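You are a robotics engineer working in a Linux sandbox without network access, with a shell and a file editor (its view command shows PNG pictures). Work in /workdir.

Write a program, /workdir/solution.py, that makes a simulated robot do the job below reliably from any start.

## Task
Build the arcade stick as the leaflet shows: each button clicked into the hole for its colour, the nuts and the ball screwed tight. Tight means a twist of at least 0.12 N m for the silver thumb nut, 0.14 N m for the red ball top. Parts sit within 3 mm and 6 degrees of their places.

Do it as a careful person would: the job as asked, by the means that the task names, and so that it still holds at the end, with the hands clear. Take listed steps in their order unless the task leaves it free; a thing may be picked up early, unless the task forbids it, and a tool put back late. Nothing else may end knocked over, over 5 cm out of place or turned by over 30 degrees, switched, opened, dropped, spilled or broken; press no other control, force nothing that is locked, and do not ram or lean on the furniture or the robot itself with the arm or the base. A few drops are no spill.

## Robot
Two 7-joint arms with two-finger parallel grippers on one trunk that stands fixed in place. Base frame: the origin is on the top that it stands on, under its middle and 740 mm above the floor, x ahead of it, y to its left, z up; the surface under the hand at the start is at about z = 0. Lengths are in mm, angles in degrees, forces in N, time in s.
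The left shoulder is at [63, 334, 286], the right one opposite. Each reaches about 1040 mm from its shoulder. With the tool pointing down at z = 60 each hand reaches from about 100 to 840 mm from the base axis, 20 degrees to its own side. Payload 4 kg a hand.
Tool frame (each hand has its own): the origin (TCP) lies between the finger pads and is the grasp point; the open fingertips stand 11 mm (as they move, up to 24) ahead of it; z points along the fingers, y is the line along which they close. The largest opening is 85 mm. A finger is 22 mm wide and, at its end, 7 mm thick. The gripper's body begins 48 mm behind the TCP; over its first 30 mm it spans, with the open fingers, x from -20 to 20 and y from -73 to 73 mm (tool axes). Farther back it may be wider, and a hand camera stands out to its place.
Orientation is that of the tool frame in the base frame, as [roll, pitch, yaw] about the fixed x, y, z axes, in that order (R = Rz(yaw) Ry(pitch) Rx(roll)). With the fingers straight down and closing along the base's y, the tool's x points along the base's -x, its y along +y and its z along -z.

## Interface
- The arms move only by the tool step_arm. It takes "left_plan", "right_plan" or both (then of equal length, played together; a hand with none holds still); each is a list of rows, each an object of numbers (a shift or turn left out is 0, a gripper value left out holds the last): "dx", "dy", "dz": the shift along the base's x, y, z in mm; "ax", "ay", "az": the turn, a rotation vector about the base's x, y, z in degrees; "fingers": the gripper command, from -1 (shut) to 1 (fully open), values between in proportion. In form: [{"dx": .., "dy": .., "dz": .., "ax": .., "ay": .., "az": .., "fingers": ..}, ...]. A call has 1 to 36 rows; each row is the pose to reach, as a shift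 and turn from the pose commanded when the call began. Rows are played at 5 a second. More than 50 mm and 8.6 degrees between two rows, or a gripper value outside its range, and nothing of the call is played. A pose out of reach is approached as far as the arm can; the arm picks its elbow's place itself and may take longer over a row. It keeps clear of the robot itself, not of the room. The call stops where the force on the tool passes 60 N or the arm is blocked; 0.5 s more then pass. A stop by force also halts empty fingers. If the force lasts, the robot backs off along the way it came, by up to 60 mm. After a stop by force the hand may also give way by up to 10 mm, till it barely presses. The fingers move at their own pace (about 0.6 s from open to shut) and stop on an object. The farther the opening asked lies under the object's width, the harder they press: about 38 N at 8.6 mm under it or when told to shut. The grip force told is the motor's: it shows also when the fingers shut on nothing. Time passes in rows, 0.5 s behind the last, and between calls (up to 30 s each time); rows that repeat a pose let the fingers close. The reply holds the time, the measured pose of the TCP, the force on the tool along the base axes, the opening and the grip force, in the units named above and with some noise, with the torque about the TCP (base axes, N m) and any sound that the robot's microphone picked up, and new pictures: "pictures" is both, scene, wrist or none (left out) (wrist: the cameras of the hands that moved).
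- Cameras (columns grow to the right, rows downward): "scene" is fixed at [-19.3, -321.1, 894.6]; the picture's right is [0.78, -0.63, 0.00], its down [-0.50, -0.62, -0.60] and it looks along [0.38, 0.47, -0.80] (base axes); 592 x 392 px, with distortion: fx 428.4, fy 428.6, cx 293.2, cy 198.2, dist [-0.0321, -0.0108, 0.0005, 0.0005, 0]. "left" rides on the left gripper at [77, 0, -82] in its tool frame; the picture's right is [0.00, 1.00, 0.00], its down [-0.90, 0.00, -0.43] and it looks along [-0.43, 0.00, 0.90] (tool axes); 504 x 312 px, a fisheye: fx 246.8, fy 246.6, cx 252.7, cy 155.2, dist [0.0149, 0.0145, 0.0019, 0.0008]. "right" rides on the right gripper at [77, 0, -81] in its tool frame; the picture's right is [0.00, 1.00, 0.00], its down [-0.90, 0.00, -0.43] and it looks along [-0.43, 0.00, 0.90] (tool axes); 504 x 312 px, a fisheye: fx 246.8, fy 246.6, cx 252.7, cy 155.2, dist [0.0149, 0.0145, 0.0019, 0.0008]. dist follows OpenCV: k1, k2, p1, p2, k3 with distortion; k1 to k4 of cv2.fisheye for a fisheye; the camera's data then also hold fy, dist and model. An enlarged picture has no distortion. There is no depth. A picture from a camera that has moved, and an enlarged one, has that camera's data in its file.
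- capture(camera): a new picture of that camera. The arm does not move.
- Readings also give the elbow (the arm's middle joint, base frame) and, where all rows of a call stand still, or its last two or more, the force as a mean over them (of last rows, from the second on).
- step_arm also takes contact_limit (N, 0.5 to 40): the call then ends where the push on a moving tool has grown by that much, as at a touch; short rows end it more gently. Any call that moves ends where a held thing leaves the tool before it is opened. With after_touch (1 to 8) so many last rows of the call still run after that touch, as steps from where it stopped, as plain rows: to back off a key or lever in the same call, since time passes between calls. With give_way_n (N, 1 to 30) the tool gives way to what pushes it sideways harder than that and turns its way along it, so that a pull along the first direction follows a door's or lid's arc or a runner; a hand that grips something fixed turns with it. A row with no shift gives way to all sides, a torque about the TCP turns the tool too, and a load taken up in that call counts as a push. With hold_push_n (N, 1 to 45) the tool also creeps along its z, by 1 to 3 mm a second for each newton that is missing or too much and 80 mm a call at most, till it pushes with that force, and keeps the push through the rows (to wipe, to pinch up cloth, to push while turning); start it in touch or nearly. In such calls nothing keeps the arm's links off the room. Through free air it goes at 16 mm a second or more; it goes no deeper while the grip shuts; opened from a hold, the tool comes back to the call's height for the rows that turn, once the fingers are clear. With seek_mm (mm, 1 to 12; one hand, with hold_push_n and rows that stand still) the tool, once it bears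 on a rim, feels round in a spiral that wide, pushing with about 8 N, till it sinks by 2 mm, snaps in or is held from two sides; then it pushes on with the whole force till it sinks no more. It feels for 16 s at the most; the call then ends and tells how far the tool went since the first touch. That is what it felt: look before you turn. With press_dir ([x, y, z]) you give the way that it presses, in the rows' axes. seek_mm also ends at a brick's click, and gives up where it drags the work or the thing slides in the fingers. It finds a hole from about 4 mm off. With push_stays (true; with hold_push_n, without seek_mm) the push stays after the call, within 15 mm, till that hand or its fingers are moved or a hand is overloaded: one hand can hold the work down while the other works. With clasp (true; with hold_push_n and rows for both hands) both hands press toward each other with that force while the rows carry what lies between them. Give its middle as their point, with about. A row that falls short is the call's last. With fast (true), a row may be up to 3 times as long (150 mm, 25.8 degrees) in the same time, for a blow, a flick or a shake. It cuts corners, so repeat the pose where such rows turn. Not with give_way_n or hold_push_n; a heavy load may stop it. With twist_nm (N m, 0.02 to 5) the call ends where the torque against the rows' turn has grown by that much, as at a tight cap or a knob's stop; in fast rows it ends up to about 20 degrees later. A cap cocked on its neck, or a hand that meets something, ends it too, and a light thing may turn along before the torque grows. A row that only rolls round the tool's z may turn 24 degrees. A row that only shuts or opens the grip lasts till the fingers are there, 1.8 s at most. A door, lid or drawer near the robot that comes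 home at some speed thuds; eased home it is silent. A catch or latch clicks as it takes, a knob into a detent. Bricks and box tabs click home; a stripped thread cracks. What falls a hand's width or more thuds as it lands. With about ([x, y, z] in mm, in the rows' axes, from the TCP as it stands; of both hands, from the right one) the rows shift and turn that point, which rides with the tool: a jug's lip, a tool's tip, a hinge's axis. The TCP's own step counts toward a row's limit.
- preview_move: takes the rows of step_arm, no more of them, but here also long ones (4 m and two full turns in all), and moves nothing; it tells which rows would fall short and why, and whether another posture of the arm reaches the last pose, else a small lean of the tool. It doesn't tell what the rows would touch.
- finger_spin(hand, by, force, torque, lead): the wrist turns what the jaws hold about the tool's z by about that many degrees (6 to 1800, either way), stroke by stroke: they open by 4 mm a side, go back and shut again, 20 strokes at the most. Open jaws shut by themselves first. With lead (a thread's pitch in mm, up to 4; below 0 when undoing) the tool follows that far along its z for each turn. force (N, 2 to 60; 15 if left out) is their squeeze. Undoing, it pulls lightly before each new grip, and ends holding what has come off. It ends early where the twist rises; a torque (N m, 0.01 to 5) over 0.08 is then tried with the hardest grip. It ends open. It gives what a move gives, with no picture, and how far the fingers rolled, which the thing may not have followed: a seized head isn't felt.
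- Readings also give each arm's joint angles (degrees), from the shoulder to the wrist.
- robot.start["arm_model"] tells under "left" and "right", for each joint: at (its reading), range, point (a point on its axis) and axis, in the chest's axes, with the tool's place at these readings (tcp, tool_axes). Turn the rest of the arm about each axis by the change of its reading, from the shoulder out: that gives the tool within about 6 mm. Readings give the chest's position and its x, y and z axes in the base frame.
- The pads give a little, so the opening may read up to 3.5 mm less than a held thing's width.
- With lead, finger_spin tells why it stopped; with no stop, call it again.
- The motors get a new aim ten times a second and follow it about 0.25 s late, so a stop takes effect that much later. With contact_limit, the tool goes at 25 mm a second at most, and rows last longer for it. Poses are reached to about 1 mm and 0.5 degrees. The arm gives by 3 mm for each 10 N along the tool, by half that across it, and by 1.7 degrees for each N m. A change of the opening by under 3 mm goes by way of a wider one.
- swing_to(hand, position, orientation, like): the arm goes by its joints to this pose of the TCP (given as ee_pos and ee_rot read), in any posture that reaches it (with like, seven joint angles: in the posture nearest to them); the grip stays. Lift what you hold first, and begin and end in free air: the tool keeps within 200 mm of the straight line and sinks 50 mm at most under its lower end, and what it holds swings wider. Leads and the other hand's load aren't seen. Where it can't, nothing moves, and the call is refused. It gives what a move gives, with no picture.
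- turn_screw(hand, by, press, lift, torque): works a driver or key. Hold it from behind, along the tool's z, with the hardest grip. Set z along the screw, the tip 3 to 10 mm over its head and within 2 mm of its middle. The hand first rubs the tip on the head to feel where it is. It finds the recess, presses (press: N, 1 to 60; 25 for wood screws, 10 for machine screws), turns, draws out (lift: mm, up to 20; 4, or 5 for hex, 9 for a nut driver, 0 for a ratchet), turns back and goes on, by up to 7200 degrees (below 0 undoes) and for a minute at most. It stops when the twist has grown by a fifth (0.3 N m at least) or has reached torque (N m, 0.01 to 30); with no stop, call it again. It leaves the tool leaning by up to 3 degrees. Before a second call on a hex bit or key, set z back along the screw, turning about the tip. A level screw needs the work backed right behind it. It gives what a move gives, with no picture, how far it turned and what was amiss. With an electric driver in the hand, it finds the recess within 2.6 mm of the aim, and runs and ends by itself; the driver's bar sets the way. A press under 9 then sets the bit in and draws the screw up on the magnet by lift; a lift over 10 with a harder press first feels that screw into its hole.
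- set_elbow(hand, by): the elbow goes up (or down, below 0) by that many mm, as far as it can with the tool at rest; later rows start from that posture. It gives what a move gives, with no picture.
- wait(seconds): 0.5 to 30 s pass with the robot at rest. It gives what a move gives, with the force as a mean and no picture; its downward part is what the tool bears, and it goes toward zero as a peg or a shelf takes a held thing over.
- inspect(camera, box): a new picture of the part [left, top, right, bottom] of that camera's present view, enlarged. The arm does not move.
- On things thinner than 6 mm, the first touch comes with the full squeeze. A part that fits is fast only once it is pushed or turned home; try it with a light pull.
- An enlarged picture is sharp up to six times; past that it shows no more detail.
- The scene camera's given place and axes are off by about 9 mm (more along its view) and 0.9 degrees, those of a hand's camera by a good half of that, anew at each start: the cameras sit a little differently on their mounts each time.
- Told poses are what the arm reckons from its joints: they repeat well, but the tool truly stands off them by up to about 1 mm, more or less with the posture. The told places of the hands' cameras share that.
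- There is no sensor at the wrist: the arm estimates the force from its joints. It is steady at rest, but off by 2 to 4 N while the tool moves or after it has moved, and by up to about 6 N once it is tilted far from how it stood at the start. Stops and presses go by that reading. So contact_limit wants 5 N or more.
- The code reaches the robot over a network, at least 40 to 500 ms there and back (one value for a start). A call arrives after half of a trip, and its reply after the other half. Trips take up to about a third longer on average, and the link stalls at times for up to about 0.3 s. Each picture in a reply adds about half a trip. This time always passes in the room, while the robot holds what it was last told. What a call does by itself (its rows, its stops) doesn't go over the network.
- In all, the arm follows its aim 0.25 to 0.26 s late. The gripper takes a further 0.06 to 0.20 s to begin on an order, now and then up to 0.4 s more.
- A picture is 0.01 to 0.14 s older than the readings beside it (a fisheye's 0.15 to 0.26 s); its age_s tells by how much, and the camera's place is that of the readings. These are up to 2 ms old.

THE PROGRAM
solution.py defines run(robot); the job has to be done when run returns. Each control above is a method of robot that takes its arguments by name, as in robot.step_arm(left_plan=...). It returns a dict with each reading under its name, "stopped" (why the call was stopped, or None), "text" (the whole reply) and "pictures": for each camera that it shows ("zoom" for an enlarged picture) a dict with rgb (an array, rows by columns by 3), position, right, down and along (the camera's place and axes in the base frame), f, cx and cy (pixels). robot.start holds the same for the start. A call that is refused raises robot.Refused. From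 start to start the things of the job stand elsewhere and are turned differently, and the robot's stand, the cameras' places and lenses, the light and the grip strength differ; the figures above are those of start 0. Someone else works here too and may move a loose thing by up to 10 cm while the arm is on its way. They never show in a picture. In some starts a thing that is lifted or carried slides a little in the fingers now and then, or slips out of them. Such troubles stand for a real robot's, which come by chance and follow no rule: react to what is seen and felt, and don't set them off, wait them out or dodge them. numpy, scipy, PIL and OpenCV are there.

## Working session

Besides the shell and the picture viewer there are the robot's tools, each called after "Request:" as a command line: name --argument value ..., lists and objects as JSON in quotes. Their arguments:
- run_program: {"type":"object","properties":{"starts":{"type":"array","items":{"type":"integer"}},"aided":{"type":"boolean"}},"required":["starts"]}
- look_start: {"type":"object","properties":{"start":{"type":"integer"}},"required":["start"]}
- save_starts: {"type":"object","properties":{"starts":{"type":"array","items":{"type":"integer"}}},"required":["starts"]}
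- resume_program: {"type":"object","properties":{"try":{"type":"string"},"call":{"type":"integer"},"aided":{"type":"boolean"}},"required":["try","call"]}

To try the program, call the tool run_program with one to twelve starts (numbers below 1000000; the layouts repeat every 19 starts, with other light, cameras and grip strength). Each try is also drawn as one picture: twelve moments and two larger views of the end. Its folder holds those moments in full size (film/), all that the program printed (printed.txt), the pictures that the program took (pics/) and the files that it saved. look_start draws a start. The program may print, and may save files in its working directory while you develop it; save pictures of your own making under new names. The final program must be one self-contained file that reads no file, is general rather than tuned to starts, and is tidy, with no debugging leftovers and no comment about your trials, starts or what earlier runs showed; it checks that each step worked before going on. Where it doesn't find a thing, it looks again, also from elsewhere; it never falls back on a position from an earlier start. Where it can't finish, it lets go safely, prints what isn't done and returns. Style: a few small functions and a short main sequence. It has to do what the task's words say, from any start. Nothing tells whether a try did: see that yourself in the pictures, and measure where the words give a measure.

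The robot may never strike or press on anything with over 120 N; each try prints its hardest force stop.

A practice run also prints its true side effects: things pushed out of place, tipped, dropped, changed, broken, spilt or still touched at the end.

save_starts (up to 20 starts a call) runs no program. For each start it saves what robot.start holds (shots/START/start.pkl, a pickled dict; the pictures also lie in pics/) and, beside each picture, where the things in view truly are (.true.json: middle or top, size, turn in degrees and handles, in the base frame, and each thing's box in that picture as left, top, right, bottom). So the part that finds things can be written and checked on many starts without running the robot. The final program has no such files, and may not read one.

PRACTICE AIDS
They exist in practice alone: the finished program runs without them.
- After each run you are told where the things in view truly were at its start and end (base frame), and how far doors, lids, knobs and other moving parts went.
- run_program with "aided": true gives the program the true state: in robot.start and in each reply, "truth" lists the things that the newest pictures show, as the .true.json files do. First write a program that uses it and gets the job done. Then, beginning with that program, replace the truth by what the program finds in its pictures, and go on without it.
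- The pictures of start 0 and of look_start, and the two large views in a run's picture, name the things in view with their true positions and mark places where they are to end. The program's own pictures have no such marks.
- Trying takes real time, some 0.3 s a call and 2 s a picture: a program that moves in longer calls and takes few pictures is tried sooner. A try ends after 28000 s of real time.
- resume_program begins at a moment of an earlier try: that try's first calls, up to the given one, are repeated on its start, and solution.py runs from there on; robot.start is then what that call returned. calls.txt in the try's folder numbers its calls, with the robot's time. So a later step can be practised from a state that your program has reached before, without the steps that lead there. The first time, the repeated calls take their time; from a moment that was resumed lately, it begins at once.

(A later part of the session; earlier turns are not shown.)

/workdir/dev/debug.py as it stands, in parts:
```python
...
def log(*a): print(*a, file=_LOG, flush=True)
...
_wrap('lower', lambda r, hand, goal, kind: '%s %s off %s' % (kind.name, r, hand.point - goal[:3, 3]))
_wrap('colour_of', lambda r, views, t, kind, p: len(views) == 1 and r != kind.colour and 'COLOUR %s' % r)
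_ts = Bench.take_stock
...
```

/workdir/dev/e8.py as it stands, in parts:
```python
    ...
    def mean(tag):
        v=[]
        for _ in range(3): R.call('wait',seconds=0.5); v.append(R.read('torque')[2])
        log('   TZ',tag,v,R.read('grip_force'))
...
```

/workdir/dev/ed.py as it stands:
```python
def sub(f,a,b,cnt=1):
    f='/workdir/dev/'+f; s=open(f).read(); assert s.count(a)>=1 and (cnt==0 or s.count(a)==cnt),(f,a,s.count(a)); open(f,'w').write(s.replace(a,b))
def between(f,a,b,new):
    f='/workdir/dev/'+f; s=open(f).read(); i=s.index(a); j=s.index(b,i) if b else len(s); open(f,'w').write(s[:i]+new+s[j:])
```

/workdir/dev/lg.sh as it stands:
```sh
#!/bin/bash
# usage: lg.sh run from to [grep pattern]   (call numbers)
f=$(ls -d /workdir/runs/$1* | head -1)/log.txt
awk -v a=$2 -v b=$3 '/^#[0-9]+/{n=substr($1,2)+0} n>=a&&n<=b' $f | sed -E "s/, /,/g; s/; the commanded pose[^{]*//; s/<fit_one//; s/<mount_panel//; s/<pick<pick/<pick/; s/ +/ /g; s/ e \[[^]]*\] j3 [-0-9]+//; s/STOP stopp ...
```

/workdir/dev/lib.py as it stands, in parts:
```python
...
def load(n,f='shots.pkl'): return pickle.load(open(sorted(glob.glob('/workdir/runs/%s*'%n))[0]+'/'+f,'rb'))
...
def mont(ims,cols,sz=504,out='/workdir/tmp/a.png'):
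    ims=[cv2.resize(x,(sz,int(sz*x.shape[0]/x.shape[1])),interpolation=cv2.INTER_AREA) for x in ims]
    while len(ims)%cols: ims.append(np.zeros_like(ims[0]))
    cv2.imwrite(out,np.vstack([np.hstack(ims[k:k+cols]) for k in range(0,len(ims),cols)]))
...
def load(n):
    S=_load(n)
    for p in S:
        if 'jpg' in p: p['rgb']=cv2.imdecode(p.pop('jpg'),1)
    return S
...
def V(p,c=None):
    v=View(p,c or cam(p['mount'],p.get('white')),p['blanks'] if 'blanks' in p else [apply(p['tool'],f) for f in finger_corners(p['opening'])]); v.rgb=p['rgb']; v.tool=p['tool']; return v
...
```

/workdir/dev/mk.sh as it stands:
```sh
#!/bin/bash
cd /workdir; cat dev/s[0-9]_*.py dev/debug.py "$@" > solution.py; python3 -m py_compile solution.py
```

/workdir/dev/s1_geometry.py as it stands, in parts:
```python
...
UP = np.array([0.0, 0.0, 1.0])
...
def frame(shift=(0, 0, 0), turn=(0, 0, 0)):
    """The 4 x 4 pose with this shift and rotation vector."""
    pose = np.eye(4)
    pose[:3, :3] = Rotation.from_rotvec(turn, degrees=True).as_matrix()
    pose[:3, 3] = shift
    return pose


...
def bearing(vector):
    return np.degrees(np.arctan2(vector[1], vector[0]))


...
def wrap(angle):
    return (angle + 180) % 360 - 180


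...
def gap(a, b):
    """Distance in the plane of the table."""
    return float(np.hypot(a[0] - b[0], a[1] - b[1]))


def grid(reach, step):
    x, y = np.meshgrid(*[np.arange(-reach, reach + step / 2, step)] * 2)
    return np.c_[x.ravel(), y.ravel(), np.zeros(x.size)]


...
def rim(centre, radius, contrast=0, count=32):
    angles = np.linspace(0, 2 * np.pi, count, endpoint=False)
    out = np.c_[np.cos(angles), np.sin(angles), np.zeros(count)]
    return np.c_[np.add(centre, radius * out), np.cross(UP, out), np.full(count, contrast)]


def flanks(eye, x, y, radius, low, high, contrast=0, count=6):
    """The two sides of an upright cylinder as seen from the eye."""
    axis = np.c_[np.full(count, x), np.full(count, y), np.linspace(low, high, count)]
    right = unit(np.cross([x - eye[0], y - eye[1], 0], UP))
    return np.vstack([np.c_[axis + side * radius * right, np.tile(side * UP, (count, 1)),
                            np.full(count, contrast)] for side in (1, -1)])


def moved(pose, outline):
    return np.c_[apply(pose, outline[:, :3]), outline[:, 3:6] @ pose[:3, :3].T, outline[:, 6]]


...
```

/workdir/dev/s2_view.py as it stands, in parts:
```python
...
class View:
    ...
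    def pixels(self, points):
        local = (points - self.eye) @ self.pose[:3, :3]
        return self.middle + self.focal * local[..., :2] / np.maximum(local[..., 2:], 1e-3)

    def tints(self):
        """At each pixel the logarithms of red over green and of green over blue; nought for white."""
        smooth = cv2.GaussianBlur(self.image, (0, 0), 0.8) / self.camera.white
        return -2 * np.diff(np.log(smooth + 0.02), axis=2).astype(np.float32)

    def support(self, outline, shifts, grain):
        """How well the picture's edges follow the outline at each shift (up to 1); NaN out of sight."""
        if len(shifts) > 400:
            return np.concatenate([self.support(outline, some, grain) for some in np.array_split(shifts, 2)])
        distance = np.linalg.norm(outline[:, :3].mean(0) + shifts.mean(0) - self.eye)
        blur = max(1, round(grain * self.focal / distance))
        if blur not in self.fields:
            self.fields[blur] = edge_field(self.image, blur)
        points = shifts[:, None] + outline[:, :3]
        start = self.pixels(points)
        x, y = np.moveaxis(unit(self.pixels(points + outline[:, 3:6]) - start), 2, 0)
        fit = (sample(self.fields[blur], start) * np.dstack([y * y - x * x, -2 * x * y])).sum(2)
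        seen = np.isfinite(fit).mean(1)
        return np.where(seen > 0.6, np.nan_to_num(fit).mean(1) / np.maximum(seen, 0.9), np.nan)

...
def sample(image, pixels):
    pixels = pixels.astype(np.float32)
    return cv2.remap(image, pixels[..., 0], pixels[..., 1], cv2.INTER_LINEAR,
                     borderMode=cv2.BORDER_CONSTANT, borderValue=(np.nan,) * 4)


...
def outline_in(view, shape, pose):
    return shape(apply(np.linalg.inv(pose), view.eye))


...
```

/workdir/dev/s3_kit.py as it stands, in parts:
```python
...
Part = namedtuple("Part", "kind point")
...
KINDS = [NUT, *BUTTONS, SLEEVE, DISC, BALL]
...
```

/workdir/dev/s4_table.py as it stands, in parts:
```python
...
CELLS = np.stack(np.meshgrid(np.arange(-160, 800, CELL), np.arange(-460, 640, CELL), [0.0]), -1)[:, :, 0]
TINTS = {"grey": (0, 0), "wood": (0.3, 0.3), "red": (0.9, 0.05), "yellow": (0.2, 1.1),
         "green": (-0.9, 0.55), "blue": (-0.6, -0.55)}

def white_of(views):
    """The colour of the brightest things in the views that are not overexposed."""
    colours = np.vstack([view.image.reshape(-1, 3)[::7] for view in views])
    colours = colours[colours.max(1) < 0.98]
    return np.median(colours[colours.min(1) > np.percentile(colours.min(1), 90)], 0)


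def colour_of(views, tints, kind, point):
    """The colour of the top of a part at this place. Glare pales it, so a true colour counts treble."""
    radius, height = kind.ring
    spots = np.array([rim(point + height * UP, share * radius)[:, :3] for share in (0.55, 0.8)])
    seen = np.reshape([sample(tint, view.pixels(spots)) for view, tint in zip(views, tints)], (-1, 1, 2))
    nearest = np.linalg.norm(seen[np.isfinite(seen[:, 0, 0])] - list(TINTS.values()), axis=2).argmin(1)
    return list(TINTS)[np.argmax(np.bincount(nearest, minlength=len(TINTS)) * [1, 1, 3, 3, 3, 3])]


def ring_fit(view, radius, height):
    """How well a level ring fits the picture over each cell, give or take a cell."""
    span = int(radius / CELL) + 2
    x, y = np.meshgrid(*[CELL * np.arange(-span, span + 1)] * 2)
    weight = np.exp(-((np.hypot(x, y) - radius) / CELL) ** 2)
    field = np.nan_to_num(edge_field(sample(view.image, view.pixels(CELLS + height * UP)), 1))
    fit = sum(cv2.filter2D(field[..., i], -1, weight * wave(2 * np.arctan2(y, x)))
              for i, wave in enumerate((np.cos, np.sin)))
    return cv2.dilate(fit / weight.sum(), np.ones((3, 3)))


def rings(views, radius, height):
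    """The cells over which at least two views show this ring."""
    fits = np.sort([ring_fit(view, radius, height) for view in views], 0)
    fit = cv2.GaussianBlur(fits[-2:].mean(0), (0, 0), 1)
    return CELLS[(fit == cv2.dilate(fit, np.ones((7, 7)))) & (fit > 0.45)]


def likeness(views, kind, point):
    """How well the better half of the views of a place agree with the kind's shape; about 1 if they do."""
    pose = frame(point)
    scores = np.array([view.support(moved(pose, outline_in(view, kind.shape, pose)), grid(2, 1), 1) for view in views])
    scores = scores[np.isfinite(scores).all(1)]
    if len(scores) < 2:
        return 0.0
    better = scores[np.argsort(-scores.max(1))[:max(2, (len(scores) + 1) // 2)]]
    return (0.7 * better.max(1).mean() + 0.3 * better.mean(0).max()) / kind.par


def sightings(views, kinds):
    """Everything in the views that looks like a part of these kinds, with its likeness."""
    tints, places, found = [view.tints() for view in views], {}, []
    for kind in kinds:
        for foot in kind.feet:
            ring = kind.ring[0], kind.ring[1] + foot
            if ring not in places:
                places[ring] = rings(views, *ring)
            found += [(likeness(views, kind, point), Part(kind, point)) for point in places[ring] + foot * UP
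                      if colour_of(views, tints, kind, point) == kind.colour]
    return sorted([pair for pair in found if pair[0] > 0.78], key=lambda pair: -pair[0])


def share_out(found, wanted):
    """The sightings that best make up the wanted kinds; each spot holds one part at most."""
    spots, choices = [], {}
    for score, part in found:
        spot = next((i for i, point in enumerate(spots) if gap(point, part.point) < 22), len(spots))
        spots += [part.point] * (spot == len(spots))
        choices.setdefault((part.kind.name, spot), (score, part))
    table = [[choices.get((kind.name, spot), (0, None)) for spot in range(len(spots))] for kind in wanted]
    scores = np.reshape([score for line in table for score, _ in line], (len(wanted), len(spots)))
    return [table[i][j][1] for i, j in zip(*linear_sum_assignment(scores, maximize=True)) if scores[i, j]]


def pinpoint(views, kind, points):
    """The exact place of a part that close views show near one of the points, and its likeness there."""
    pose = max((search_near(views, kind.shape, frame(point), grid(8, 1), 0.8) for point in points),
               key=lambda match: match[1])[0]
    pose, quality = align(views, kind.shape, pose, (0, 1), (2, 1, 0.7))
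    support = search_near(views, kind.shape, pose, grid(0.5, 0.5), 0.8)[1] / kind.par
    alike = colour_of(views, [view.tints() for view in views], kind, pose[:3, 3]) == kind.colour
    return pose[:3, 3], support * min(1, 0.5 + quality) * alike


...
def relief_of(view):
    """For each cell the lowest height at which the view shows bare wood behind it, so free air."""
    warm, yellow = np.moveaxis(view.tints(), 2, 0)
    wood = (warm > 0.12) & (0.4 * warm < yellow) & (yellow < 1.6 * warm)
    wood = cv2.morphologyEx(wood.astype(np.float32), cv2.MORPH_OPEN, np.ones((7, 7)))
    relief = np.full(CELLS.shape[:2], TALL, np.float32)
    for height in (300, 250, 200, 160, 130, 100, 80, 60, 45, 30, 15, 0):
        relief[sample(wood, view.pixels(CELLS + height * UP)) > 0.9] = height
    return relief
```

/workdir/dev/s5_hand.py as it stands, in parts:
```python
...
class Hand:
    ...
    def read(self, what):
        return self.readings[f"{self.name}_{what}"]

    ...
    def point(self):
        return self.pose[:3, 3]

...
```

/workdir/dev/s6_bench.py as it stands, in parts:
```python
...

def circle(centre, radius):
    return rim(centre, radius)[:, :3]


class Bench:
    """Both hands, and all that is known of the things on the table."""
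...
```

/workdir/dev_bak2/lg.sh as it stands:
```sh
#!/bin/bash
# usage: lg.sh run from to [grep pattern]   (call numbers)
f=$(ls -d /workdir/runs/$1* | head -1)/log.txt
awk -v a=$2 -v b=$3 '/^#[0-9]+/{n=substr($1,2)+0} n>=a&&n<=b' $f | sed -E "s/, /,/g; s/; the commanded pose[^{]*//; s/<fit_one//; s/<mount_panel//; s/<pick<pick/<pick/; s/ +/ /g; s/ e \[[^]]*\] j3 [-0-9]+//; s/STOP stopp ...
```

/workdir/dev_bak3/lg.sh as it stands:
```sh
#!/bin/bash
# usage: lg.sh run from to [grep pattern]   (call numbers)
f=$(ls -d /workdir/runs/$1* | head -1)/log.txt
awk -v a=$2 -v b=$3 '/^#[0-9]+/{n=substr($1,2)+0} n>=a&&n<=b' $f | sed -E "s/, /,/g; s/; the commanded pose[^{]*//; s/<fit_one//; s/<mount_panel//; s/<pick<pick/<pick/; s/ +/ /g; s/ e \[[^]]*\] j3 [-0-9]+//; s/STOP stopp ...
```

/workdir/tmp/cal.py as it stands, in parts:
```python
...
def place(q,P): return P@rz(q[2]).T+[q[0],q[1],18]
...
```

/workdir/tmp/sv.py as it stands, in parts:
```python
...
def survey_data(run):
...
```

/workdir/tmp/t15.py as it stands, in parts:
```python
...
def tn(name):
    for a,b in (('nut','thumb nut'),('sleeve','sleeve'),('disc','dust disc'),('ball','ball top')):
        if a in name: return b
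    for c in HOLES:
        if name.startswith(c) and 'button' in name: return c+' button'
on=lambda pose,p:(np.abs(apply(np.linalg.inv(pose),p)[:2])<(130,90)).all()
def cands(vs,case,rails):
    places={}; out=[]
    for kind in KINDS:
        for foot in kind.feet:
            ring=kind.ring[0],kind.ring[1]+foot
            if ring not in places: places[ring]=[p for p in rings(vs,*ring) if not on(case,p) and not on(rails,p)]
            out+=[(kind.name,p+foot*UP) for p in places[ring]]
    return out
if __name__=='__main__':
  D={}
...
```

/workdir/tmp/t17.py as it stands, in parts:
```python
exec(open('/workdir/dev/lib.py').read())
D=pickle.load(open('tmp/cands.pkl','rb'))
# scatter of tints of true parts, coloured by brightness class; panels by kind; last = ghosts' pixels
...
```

View /workdir/tmp/a.png

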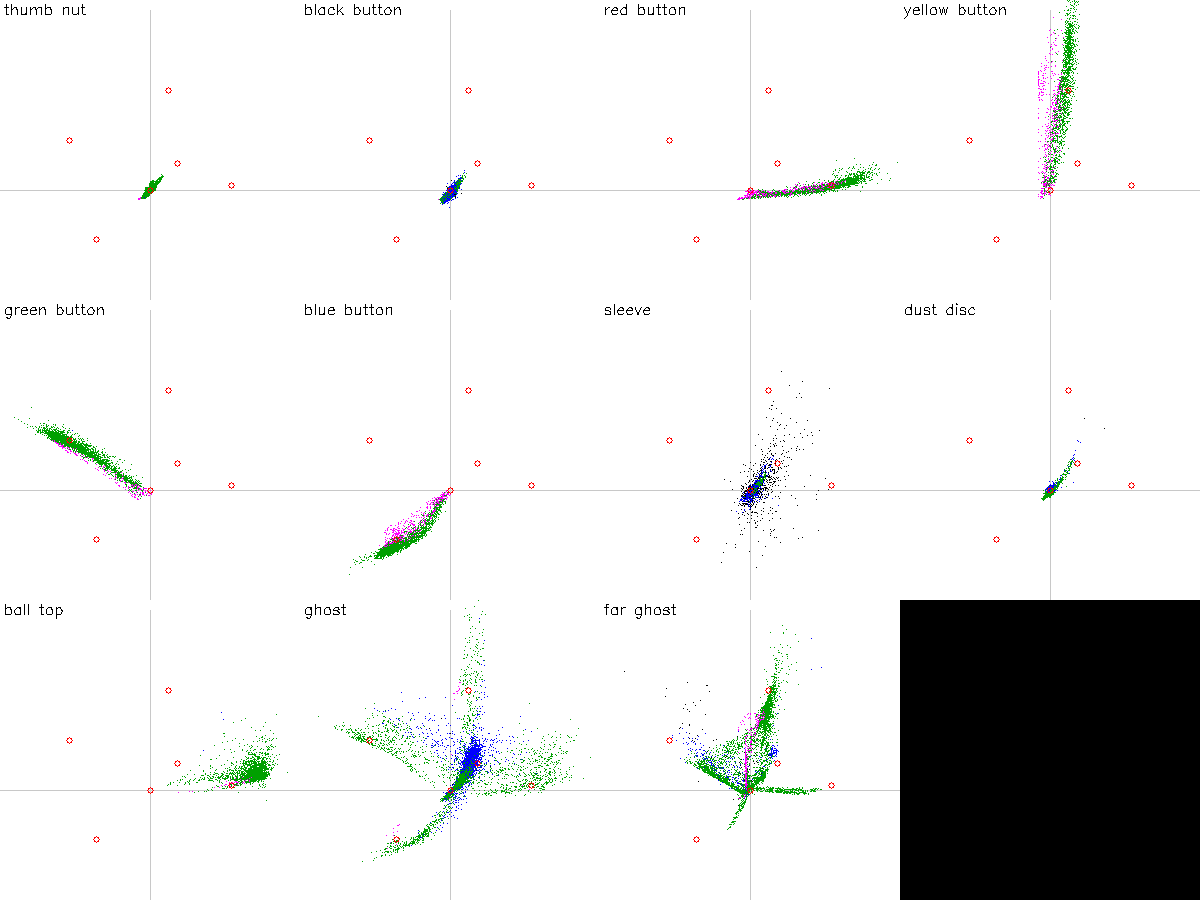

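```bash
cd /workdir; cat > tmp/t18.py <<'E'
exec(open('/workdir/dev/lib.py').read())
D=pickle.load(open('tmp/cands.pkl','rb')); KN={k.name:k for k in KINDS}
HUES={'red':3,'wood':50,'yellow':86,'green':150,'blue':-135}; N=list(HUES)+['grey']
def labels(d,rings=slice(1,3),sat=0.2):
    px=d['px'][:,rings].reshape(len(d['px']),-1,3); w=d['white'][:,None]; t=-2*np.diff(np.log(px/w+0.02),axis=2); br=(px/w).max(2)
    t*=np.clip((br-0.15)/0.25,0,1)[...,None]
    hue=np.degrees(np.arctan2(t[...,1],t[...,0])); lab=np.abs(wrap(hue[...,None]-list(HUES.values()))).argmin(2)
    lab[np.linalg.norm(t,axis=2)<sat]=5; lab[(lab==5)&(px.max(2)>0.97)]=-1; lab[~np.isfinite(br)]=-1
    return lab
def old(d):
    sc=d['sup']; sc=sc[np.isfinite(sc).all(1)]; b=sc[np.argsort(-sc.max(1))[:max(2,(len(sc)+1)//2)]]
    return 0.7*b.max(1).mean()+0.3*b.mean(0).max()
for d in D:
    lab=labels(d); c=np.array([np.bincount(l[l>=0],minlength=6) for l in lab]); d['c']=c
    d['col']=N[np.argmax(c.sum(0)*[2,1,2,2,2,1])]; k=KN[d['n']]
    seen=c.sum(1)>20; sh=c[seen]/c[seen].sum(1,keepdims=True); d['own']=sh[:,N.index(k.colour)]; d['wood']=sh[:,1]
    d['old']=old(d); d['true']=d['n']==d['near'] and d['d']<5
    s=d['sup']; s=s[np.isfinite(s).all(1)].max(1); d['s_v']=np.sort(s)[::-1]
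if __name__=='__main__':
  best={}
  for d in D:
    if d['true']:
        key=(d['s'],d['id'],d['n']); 
        if key not in best or d['old']>best[key]['old']: best[key]=d
  print(len(best))
  for d in sorted(best.values(),key=lambda d:d['old'])[:8]+sorted(best.values(),key=lambda d:-d['wood'].mean())[:5]+[d for d in best.values() if d['col']!=KN[d['n']].colour]: print('T',d['s'],d['n'],np.round(d['p']),'%.2f'%d['old'],d['col'],'own %.2f wood %.2f'%(d['own'].mean(),d['wood'].mean()),d['s_v'])
  print('min own',sorted(round(d['own'].mean(),2) for d in best.values())[:10])
  for d in sorted([d for d in D if not d['true'] and d['col']==KN[d['n']].colour and d['old']>0.72 and d['d']>8],key=lambda d:-d['old'])[:30]: print('G',d['s'],d['n'],np.round(d['p']),'%.2f'%d['old'],d['near'],'%.0f'%d['d'],'own %.2f wood %.2f'%(d['own'].mean(),d['wood'].mean()),d['s_v'])
E
python3 tmp/t18.py
```

```text
171
T 48 yellow button [-46.  86.   0.] 0.78 yellow own 1.00 wood 0.00 [0.8  0.77 0.74]
T 44 blue button [  96. -169.    0.] 0.81 blue own 0.68 wood 0.00 [0.91 0.78 0.77 0.71 0.69 0.68]
T 46 red button [ 46. -84.   0.] 0.82 red own 0.79 wood 0.00 [0.85 0.84 0.82 0.82 0.74 0.7  0.69]
T 40 red button [108. -66.   0.] 0.83 red own 0.90 wood 0.00 [0.91 0.85 0.84 0.74 0.7  0.58 0.56]
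T 44 red button [116. -72.   0.] 0.83 red own 0.83 wood 0.00 [0.92 0.89 0.88 0.69 0.63 0.58 0.56]
T 46 black button [442. 250.   0.] 0.84 grey own 1.00 wood 0.00 [0.89 0.84 0.81 0.74 0.57 0.49]
T 38 red button [106. -22.   0.] 0.84 red own 0.81 wood 0.00 [0.9  0.86 0.82 0.8  0.78 0.72 0.56]
T 40 red button [191. -49.   0.] 0.87 red own 0.97 wood 0.00 [0.93 0.9  0.87 0.82 0.75 0.67 0.66]
T 46 sleeve [516. -88.   6.] 0.97 grey own 0.55 wood 0.42 [1.06 1.   0.87 0.77 0.61]
T 40 dust disc [512. -54.  14.] 0.98 grey own 0.96 wood 0.04 [1.07 0.97 0.96 0.94 0.81 0.79]
T 44 sleeve [ 473. -162.    6.] 1.04 grey own 0.96 wood 0.04 [1.05 1.04 0.97 0.96]
T 39 dust disc [514. -97.  14.] 1.00 grey own 0.97 wood 0.03 [1.02 1.02 0.97 0.94 0.8 ]
T 46 dust disc [506. -43.  14.] 0.97 grey own 0.97 wood 0.03 [1.   0.98 0.96 0.91 0.82 0.82]
min own [np.float64(0.55), np.float64(0.68), np.float64(0.74), np.float64(0.76), np.float64(0.79), np.float64(0.81), np.float64(0.81), np.float64(0.81), np.float64(0.83), np.float64(0.86)]
G 38 black button [240.  -6.   0.] 1.02 black button 25 own 0.66 wood 0.34 [ 1.28  1.27  1.21  0.89  0.63  0.6   0.32  0.3   0.04 -0.09]
G 40 black button [388. -32.   0.] 0.90 thumb nut 8 own 0.93 wood 0.07 [ 1.11  1.07  1.01  0.81  0.75  0.4   0.25  0.07  0.05 -0.  ]
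G 44 black button [ 120. -150.    0.] 0.90 blue button 31 own 0.50 wood 0.35 [ 1.03  0.94  0.83  0.74  0.18 -0.18]
G 48 green button [143. -10.   0.] 0.86 green button 26 own 0.22 wood 0.29 [ 0.96  0.94  0.86  0.75  0.64  0.16 -0.07]
G 38 yellow button [180. -78.   0.] 0.81 yellow button 28 own 0.21 wood 0.38 [ 0.91  0.89  0.85  0.64  0.48 -0.01 -0.17]
G 51 yellow button [184. -20.   0.] 0.81 yellow button 26 own 0.23 wood 0.31 [ 0.92  0.92  0.89  0.59  0.37 -0.09 -0.11]
G 45 black button [ 226. -142.    0.] 0.80 blue button 30 own 0.55 wood 0.30 [ 1.04  0.88  0.87  0.58  0.42  0.14 -0.14]
G 44 dust disc [ 108. -160.    0.] 0.80 blue button 15 own 0.52 wood 0.23 [0.82 0.82 0.81 0.78 0.78 0.66]
G 40 red button [208. -34.   0.] 0.79 red button 24 own 0.30 wood 0.31 [ 0.95  0.94  0.83  0.76  0.7   0.53  0.07 -0.04 -0.2 ]
G 40 black button [210. -30.   0.] 0.79 red button 29 own 0.51 wood 0.37 [ 1.05  0.99  0.94  0.65  0.45  0.38  0.13  0.06 -0.15]
G 39 black button [222. -49.   0.] 0.78 blue button 28 own 0.51 wood 0.33 [ 0.98  0.95  0.79  0.79  0.51  0.27  0.01 -0.01 -0.17]
G 44 dust disc [ 114. -152.   14.] 0.78 blue button 25 own 0.58 wood 0.19 [0.83 0.79 0.75 0.69 0.4  0.22]
G 39 black button [ 224. -115.    0.] 0.77 red button 29 own 0.51 wood 0.36 [ 1.01  0.97  0.74  0.69  0.58  0.34  0.03  0.01 -0.16]
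G 40 dust disc [440.  54.  14.] 0.75 black button 8 own 0.81 wood 0.19 [0.85 0.77 0.66 0.63 0.53 0.35]
G 45 dust disc [ 222. -156.    0.] 0.75 blue button 19 own 0.53 wood 0.26 [0.84 0.76 0.75 0.7  0.63 0.59 0.44]
G 38 blue button [136.  89.   0.] 0.75 blue button 26 own 0.24 wood 0.42 [ 0.88  0.72  0.67  0.4   0.22 -0.09]
G 44 ball top [136. -56.   0.] 0.74 red button 24 own 0.24 wood 0.34 [0.8  0.78 0.77 0.65 0.64 0.21 0.11]
```

```bash
cd /workdir; cat > tmp/t19.py <<'E'
__name__='x'; exec(open('/workdir/tmp/t18.py').read())
def mk(drop,cap,cw):
    def f(d):
        sc=d['sup']; sc=sc[np.isfinite(sc).all(1)]; b=np.minimum(sc[np.argsort(-sc.max(1))[:len(sc)-int(len(sc)*drop)]],cap)
        return (1-cw)*b.max(1).mean()+cw*b.mean(0).max()
    return f
for name,f in [('old',old)]+[(str(a),mk(*a)) for a in [(0,1,0.3),(0.2,1,0.3),(0.2,1,0),(0.2,1,1),(0.2,.95,0.3),(0.25,1,0.5),(0,0.95,0.3),(0,1,0),(0,1,1)]]:
    best={}; wrong={}
    for d in D:
        if d['col']!=KN[d['n']].colour: continue
        if d['true']: key=(d['s'],d['id'],d['n']); best[key]=max(best.get(key,0),f(d))
    g=sorted([f(d) for d in D if d['col']==KN[d['n']].colour and d['d']>20])[::-1]
    w=sorted([(round(f(d)-max(v for k,v in best.items() if k[:2]==(d['s'],d['id'])),2),d['n'][:5],d['near'][:5]) for d in D if d['col']==KN[d['n']].colour and d['d']<=20 and d['n']!=d['near']])[::-1]
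    print(name,'true',np.sort(list(best.values()))[:5],'ghost',np.array(g[:5]),'wrong',[(float(a),b,c) for a,b,c in w[:4]])
E
python3 tmp/t19.py
```

```text
old true [0.78 0.81 0.82 0.83 0.83] ghost [1.02 0.9  0.86 0.81 0.81] wrong [(0.01, 'ball ', 'red b'), (0.01, 'ball ', 'red b'), (-0.01, 'dust ', 'blue '), (-0.01, 'ball ', 'red b')]
(0, 1, 0.3) true [0.71 0.73 0.73 0.74 0.75] ghost [0.7  0.67 0.67 0.67 0.67] wrong [(0.02, 'dust ', 'blue '), (0.02, 'ball ', 'red b'), (0.02, 'ball ', 'red b'), (-0.01, 'ball ', 'red b')]
(0.2, 1, 0.3) true [0.75 0.75 0.76 0.76 0.76] ghost [0.7  0.69 0.69 0.69 0.68] wrong [(0.03, 'dust ', 'blue '), (0.03, 'ball ', 'red b'), (0.02, 'ball ', 'red b'), (-0.01, 'ball ', 'red b')]
(0.2, 1, 0) true [0.77 0.77 0.77 0.77 0.77] ghost [0.74 0.72 0.72 0.7  0.69] wrong [(0.03, 'dust ', 'blue '), (0.03, 'ball ', 'red b'), (0.02, 'ball ', 'red b'), (-0.01, 'ball ', 'red b')]
(0.2, 1, 1) true [0.67 0.68 0.7  0.72 0.73] ghost [0.7  0.65 0.65 0.65 0.64] wrong [(0.03, 'dust ', 'blue '), (0.01, 'ball ', 'red b'), (0.01, 'ball ', 'red b'), (0.01, 'ball ', 'red b')]
(0.2, 0.95, 0.3) true [0.75 0.75 0.76 0.76 0.76] ghost [0.7  0.69 0.69 0.68 0.67] wrong [(0.03, 'dust ', 'blue '), (0.03, 'ball ', 'red b'), (0.02, 'ball ', 'red b'), (-0.0, 'ball ', 'red b')]
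(0.25, 1, 0.5) true [0.74 0.75 0.76 0.76 0.76] ghost [0.7  0.67 0.67 0.66 0.66] wrong [(0.03, 'dust ', 'blue '), (0.02, 'ball ', 'red b'), (0.01, 'ball ', 'red b'), (-0.0, 'ball ', 'red b')]
(0, 0.95, 0.3) true [0.71 0.73 0.73 0.73 0.75] ghost [0.7  0.67 0.67 0.67 0.67] wrong [(0.02, 'dust ', 'blue '), (0.02, 'ball ', 'red b'), (0.02, 'ball ', 'red b'), (0.0, 'ball ', 'red b')]
(0, 1, 0) true [0.72 0.74 0.74 0.76 0.76] ghost [0.7  0.69 0.68 0.68 0.68] wrong [(0.03, 'ball ', 'red b'), (0.02, 'dust ', 'blue '), (0.02, 'ball ', 'red b'), (-0.02, 'ball ', 'red b')]
(0, 1, 1) true [0.63 0.66 0.67 0.67 0.69] ghost [0.7  0.65 0.65 0.64 0.64] wrong [(0.03, 'dust ', 'blue '), (0.01, 'ball ', 'red b'), (-0.01, 'ball ', 'red b'), (-0.01, 'ball ', 'red b')]
```

```bash
cd /workdir; cat > tmp/t19.py <<'E'
__name__='x'; exec(open('/workdir/tmp/t18.py').read())
def f(d,drop=0.2,cap=1,cw=0.3):
        sc=d['sup']; sc=sc[np.isfinite(sc).all(1)]; b=np.minimum(sc[np.argsort(-sc.max(1))[:len(sc)-int(len(sc)*drop)]],cap)
        return (1-cw)*b.max(1).mean()+cw*b.mean(0).max()
for mode in ('sep','merge','halfwood'):
    for d in D:
        c=d['c'].sum(0).astype(float)
        if mode=='merge': c[5]+=c[1]; c[1]=0
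        if mode=='halfwood': c[1]*=0.5
        d['col']=N[np.argmax(c*[2,1,2,2,2,1])]
    best={}
    for d in D:
        if d['col']!=KN[d['n']].colour: continue
        if d['true']: key=(d['s'],d['id'],d['n']); best[key]=max(best.get(key,0),f(d))
    g=sorted([(round(float(f(d)),2),d['n'][:5],int(d['d'])) for d in D if d['col']==KN[d['n']].colour and d['d']>20])[::-1]
    print(mode,len(best),'true',np.sort(list(best.values()))[:5],'ghost',g[:8])
for k in KINDS: print(k.name,np.sort([v for kk,v in best.items() if kk[2]==k.name])[[0,1,2,-1]])
E
python3 tmp/t19.py
```

```text
sep 171 true [0.75 0.75 0.76 0.76 0.76] ghost [(0.7, 'dust ', 229), (0.69, 'green', 26), (0.69, 'black', 31), (0.69, 'black', 24), (0.68, 'dust ', 24), (0.67, 'dust ', 243), (0.67, 'dust ', 223), (0.67, 'dust ', 218)]
merge 171 true [0.75 0.75 0.76 0.76 0.76] ghost [(0.76, 'black', 29), (0.74, 'black', 28), (0.74, 'black', 27), (0.73, 'black', 28), (0.71, 'black', 29), (0.7, 'dust ', 229), (0.7, 'black', 29), (0.69, 'black', 31)]
halfwood 171 true [0.75 0.75 0.76 0.76 0.76] ghost [(0.76, 'black', 29), (0.74, 'black', 28), (0.71, 'black', 29), (0.7, 'dust ', 229), (0.7, 'black', 29), (0.69, 'green', 26), (0.69, 'black', 31), (0.69, 'black', 24)]
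thumb nut [0.83 0.86 0.87 0.97]
black button [0.75 0.81 0.81 0.97]
red button [0.75 0.76 0.78 0.96]
yellow button [0.76 0.83 0.83 0.99]
green button [0.83 0.84 0.87 0.98]
blue button [0.76 0.88 0.91 0.99]
sleeve [0.9  0.91 0.91 0.98]
dust disc [0.91 0.91 0.92 1.  ]
ball top [0.91 0.92 0.95 0.98]
```

```bash
cd /workdir; python3 - <<'E'
exec(open('dev/ed.py').read())
between('s2_view.py','    def tints(self):','    def support(','')
sub('s1_geometry.py','def flanks(','''def circle(centre, radius):
    return rim(centre, radius)[:, :3]


def flanks(''')
sub('s6_bench.py','''def circle(centre, radius):
    return rim(centre, radius)[:, :3]


''','')
between('s4_table.py','TINTS = {','def white_of(','''HUES = {"red": 3, "wood": 50, "yellow": 86, "green": 150, "blue": -135}


''')
between('s4_table.py','def colour_of(','def ring_fit(','''def tints_of(colours):
    """The logarithms of red over green and of green over blue, along the first axis; nought for white."""
    return np.moveaxis(-2 * np.diff(np.log(colours + 0.02)), -1, 0)


def colour_of(views, kind, point):
    """The colour of a part at this place. Glare pales it but keeps its hue; dark spots count as grey."""
    radius, height = kind.ring
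    spots = np.array([circle(point + up * height * UP, out * radius) for out, up in ((0.8, 1), (0.55, 0.6))])
    seen = np.vstack([sample(view.image, view.pixels(spots)) / view.camera.white for view in views]).reshape(-1, 3)
    seen = seen[seen.min(1) < 1]
    tints = tints_of(seen)
    tinted = np.hypot(*tints) * np.clip(4 * seen.max(1) - 0.6, 0, 1) > 0.2
    hues = np.abs(wrap(bearing(tints)[tinted, None] - list(HUES.values()))).argmin(1)
    votes = np.bincount(hues, minlength=len(HUES)) * [2, 1, 2, 2, 2]
    return list(HUES)[votes.argmax()] if votes.max() > (~tinted).sum() else "grey"


''')
between('s4_table.py','def likeness(','def share_out(','''def likeness(views, kind, point):
    """How well the views of a place, but for the worst few, agree with the kind's shape: up to 1."""
    pose = frame(point)
    scores = np.array([view.support(moved(pose, outline_in(view, kind.shape, pose)), grid(2, 1), 1) for view in views])
    scores = scores[np.isfinite(scores).all(1)] / kind.par
    if len(scores) < 2:
        return 0.0
    scores = np.minimum(scores[np.argsort(scores.max(1))[len(scores) // 5:]], 1)
    return 0.7 * scores.max(1).mean() + 0.3 * scores.mean(0).max()


def sightings(views, kinds):
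    """Everything in the views that looks like a part of these kinds, with its likeness."""
    places, found = {}, []
    for kind in kinds:
        for foot in kind.feet:
            ring = kind.ring[0], kind.ring[1] + foot
            if ring not in places:
                places[ring] = rings(views, *ring)
            found += [(likeness(views, kind, point), Part(kind, point)) for point in places[ring] + foot * UP
                      if colour_of(views, kind, point) == kind.colour]
    return sorted([pair for pair in found if pair[0] > 0.7], key=lambda pair: -pair[0])


''')
sub('s4_table.py','colour_of(views, [view.tints() for view in views], kind, pose[:3, 3])','colour_of(views, kind, pose[:3, 3])')
sub('s4_table.py','warm, yellow = np.moveaxis(view.tints(), 2, 0)','warm, yellow = tints_of(cv2.GaussianBlur(view.image, (0, 0), 0.8) / view.camera.white)')
sub('debug.py',"lambda r, views, t, kind, p:","lambda r, views, kind, p:")
E
cat > tmp/t20.py <<'E'
__name__='x'; exec(open('/workdir/tmp/t15.py').read())
for r in sys.argv[1:]:
    vs,case,rails,T=survey_data(r)
    TT=[(tn(t['name']),np.array(t['centre'])) for t in T if tn(t['name'])]
    found=[(sc,p) for sc,p in sightings(vs,KINDS) if not on(case,p.point) and not on(rails,p.point)]
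    got=share_out(found,[k for k in KINDS for _ in k.seats]); S={id(p):sc for sc,p in found}
    print(r,len(got),'min %.2f'%min(S[id(p)] for p in got),'missed',[(n,np.round(c)) for n,c in TT if not any(p.kind.name==n and gap(p.point,c)<8 for p in got)],
      'other',[(p.kind.name[:3],*np.round(p.point[:2]).astype(int).tolist()) for p in got if not any(p.kind.name==n and gap(p.point,c)<8 for n,c in TT)],
      'ghost',[(round(float(sc),2),p.kind.name[:3]) for sc,p in found if all(gap(p.point,g.point)>22 for g in got)])
E
python3 tmp/t20.py 021_start{38,39,40,41,44,45,46,48,51}
cat > tmp/t21.py <<'E'
exec(open('/workdir/dev/lib.py').read())
import re
KN={k.name:k for k in KINDS}
# re-run identify on all stored confirm views
for r in sys.argv[1:]:
    S=load(r); L=open(glob.glob('/workdir/runs/%s*'%r)[0]+'/log.txt').read().split('\n'); cur=None; out=[]
    for l in L:
        m=re.match(r'== PICK (.*?) \[(.*?)\]',l)
        if m: cur=Part(KN[m[1]],np.array(m[2].split(),float))
        m=re.match(r'#\d+ shot (\d+) confirm',l)
        if m:
            v=V(S[int(m[1])]); p,sc=pinpoint([v],cur.kind,[(*cur.point[:2],f) for f in cur.kind.feet]); out.append('%s:%.2f'%(cur.kind.name[:3],sc)+('' if sc>0.78 else '(%s #%s)'%(colour_of([v],cur.kind,p),m[1])))
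    print(r,' '.join(out))
E
python3 tmp/t21.py 021_start{38,39,40,41,44,45,46,48,51}
```

```text
021_start38 19 min 0.81 missed [] other [('bla', 110, 204), ('bla', 466, 126), ('bla', 414, 196), ('bla', 221, -20), ('bal', 464, -122)] ghost []
021_start39 19 min 0.81 missed [] other [('bla', 444, -8), ('bla', 452, 77), ('bla', 149, 90), ('bla', 449, 216), ('bal', 424, -85)] ghost []
021_start40 19 min 0.76 missed [] other [('bla', 425, 120), ('bla', 432, 52), ('bla', 340, -122), ('bla', 413, 178), ('bal', 434, -100)] ghost [(0.74, 'bla')]
021_start41 19 min 0.85 missed [] other [('bla', 458, 95), ('bla', 154, 107), ('bla', 506, 152), ('bla', 179, 188), ('bal', 510, -103)] ghost []
021_start44 19 min 0.75 missed [] other [('bla', 398, -26), ('bla', 440, 137), ('bla', 126, 94), ('bla', 464, 233), ('bal', 420, -160)] ghost [(0.7, 'dus')]
021_start45 19 min 0.83 missed [] other [('bla', 408, 74), ('bla', 278, 200), ('bla', 341, 168), ('bla', 408, -6), ('bal', 400, -139)] ghost []
021_start46 19 min 0.75 missed [] other [('bla', 442, 12), ('bla', 479, 96), ('bla', 179, 246), ('bla', 442, 250), ('bal', 406, -110)] ghost []
021_start48 19 min 0.76 missed [] other [('bla', 360, 362), ('bla', 350, 222), ('bla', 96, 221), ('bla', 77, 170), ('bal', 452, -2)] ghost [(0.76, 'bla')]
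021_start51 19 min 0.81 missed [] other [('bla', 390, 70), ('bla', 436, 122), ('bla', 392, 252), ('bla', 396, 305), ('bal', 461, -62)] ghost []
021_start38 bla:1.09 bla:0.00(wood #31) bla:1.15 bla:0.00(wood #39) bla:0.10(grey #43) bla:1.07 bla:0.00(yellow #63) bla:0.00(yellow #67) bla:0.00(yellow #71) red:1.03 red:1.06 yel:1.09 yel:0.00(wood #87) gre:1.02 gre:1.02 blu:1.08 blu:0.97 sle:1.10 dus:1.24 bal:1.07
021_start39 bla:1.18 bla:1.14 bla:1.18 bla:1.17 red:1.01 red:0.95 yel:1.02 yel:1.07 gre:1.04 gre:0.94 blu:1.01 blu:0.98 sle:1.16 dus:1.18 bal:1.08
021_start40 thu:1.01 thu:1.00 thu:1.05 thu:1.00
021_start41 bla:1.06 bla:1.18 bla:1.18 bla:0.00(wood #39) bla:1.13 red:1.02 red:1.01 yel:1.04 yel:0.94 gre:0.99 gre:0.97 blu:1.04 blu:1.04 sle:1.17 dus:1.21 bal:1.06
021_start44 bla:1.13 bla:1.17 bla:1.17 bla:1.18 red:0.98 red:0.91 yel:1.02 yel:0.95 gre:0.95 gre:1.02 blu:1.03 blu:1.05 sle:1.08 dus:1.17 bal:1.06
021_start45 thu:1.04 thu:1.06 thu:1.07 thu:0.00(blue #42)
021_start46 bla:1.17 bla:1.16 bla:1.11 bla:0.00(wood #39) bla:1.08 red:1.04 red:1.00 yel:0.98 yel:0.96 gre:0.97 gre:1.04 blu:1.00 blu:0.91 dus:1.23 bal:1.06
021_start48 thu:1.06 thu:1.00 thu:1.03 thu:1.07
021_start51 thu:1.04 thu:1.05 thu:1.04 thu:1.04
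```

```bash
cd /workdir; cat > tmp/t22.py <<'E'
exec(open('/workdir/dev/lib.py').read())
S=load('021_start45'); p=S[42]; v=V(p); print(p['white'],p['tag'])
im=v.rgb[:,:,::-1]; S2=load('021_start38')
mont([im,S[34]['rgb'][:,:,::-1],S2[43]['rgb'][:,:,::-1]],3,380)
E
python3 tmp/t22.py; W=150 dev/lg.sh 021_start45 0 999 'PICK|pinpoint|SETBACK|STOCK'
```

```text
[0.84 0.83 0.83] confirm<pick<pick
 STOCK 19 thu(461,207,0) thu(458,104,0) thu(462,41,0) thu(329,216,0) bla(341,168,0) bla(408,74,0) bla(408,-5,0) bla(278,200,0) red(323,-142,0) red(164
== PICK thumb nut [461. 207.5 0. ] right 0
 pinpoint identify<confirm thumb nut [463.91 207.69 0. ] s1.04
 pinpoint identify<confirm black button [456.11 208.12 0. ] s0.44
 colour_of pinpoint<identify COLOUR wood
 pinpoint identify<confirm sleeve [460.48 205.59 6. ] s0.00
 pinpoint identify<confirm dust disc [466.03 203.5 14. ] s0.21
== PICK thumb nut [458. 104. 0.] right 0
 pinpoint identify<confirm thumb nut [459.45 104.02 0. ] s1.06
 pinpoint identify<confirm black button [449.17 100.43 0. ] s0.28
 colour_of pinpoint<identify COLOUR wood
 pinpoint identify<confirm sleeve [451.15 99.14 6. ] s0.00
 colour_of pinpoint<identify COLOUR wood
 pinpoint identify<confirm dust disc [458.92 106.95 14. ] s0.00
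== PICK thumb nut [462.5 41. 0. ] right 0
 pinpoint identify<confirm thumb nut [464.82 40.15 0. ] s1.07
 pinpoint identify<confirm black button [453.95 44.13 0. ] s0.34
 pinpoint identify<confirm sleeve [460.42 39.13 6. ] s0.27
 colour_of pinpoint<identify COLOUR wood
 pinpoint identify<confirm dust disc [463.24 37.71 14. ] s0.00
!! SETBACK fit<go the thumb nut is not in its place
== PICK thumb nut [329. 216.5 0. ] right 0
 pinpoint identify<confirm thumb nut [329.64 216.25 0. ] s1.00
 pinpoint identify<confirm black button [330.83 223.06 0. ] s0.26
 pinpoint identify<confirm sleeve [328.94 221.35 6. ] s0.23
 pinpoint identify<confirm dust disc [329.06 223.56 14. ] s0.25
```

View /workdir/tmp/a.png

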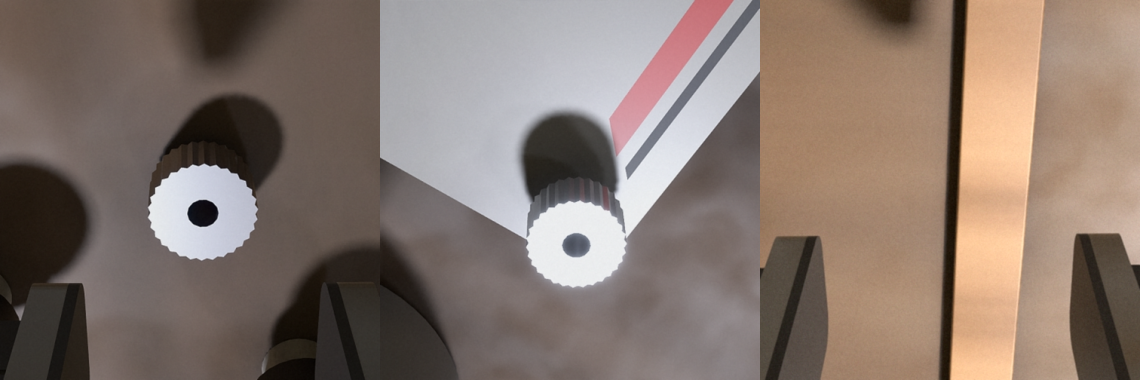

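```bash
cd /workdir; cat > tmp/t23.py <<'E'
exec(open('/workdir/dev/lib.py').read())
import re
KN={k.name:k for k in KINDS}; R={}
for r in sys.argv[1:]:
    S=load(r); L=open(glob.glob('/workdir/runs/%s*'%r)[0]+'/log.txt').read().split('\n'); cur=None; out=[]
    for l in L:
        m=re.match(r'== PICK (.*?) \[(.*?)\]',l)
        if m: cur=Part(KN[m[1]],np.array(m[2].split(),float))
        m=re.match(r'#\d+ shot (\d+) confirm',l)
        if m:
            v=V(S[int(m[1])]); p,sc=pinpoint([v],cur.kind,[(*cur.point[:2],f) for f in cur.kind.feet])
            if sc<0.7 and r+m[1]!='021_start4542': continue
            radius,height=cur.kind.ring
            spots=np.array([circle(p+up*height*UP,o*radius) for o,up in ((0.8,1),(0.55,0.6))])
            seen=(sample(v.image,v.pixels(spots))/v.camera.white).reshape(-1,3); seen=seen[seen.min(1)<1]
            s=np.hypot(*tints_of(seen))*np.clip(4*seen.max(1)-0.6,0,1)
            R.setdefault(cur.kind.name,[]).append(np.percentile(s,70) if len(s) else 0)
for k,v in R.items(): print(k,np.sort(v))
E
python3 tmp/t23.py 021_start{38,39,40,41,44,45,46,48,51}
```

```text
black button [0.06 0.08 0.09 0.09 0.09 0.09 0.1  0.1  0.11 0.11 0.11 0.11 0.12 0.12 0.13 0.14 0.14 0.15 0.16]
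red button [0.86 0.95 1.08 1.09 1.12 1.13 1.18 1.19 1.28 1.36]
yellow button [0.72 1.06 1.19 1.41 1.43 1.51 1.74 2.81 2.93]
green button [0.52 0.77 1.03 1.05 1.09 1.1  1.11 1.18 1.22 1.49]
blue button [0.56 0.67 0.7  0.75 0.77 0.78 0.83 0.89 0.91 1.03]
sleeve [0.14 0.25 0.26 0.33]
dust disc [0.03 0.03 0.05 0.05 0.05]
ball top [1.35 1.35 1.37 1.39 1.44]
thumb nut [0.01 0.01 0.01 0.02 0.02 0.02 0.03 0.03 0.04 0.05 0.05 0.06 0.08 0.12 0.12 0.31]
```

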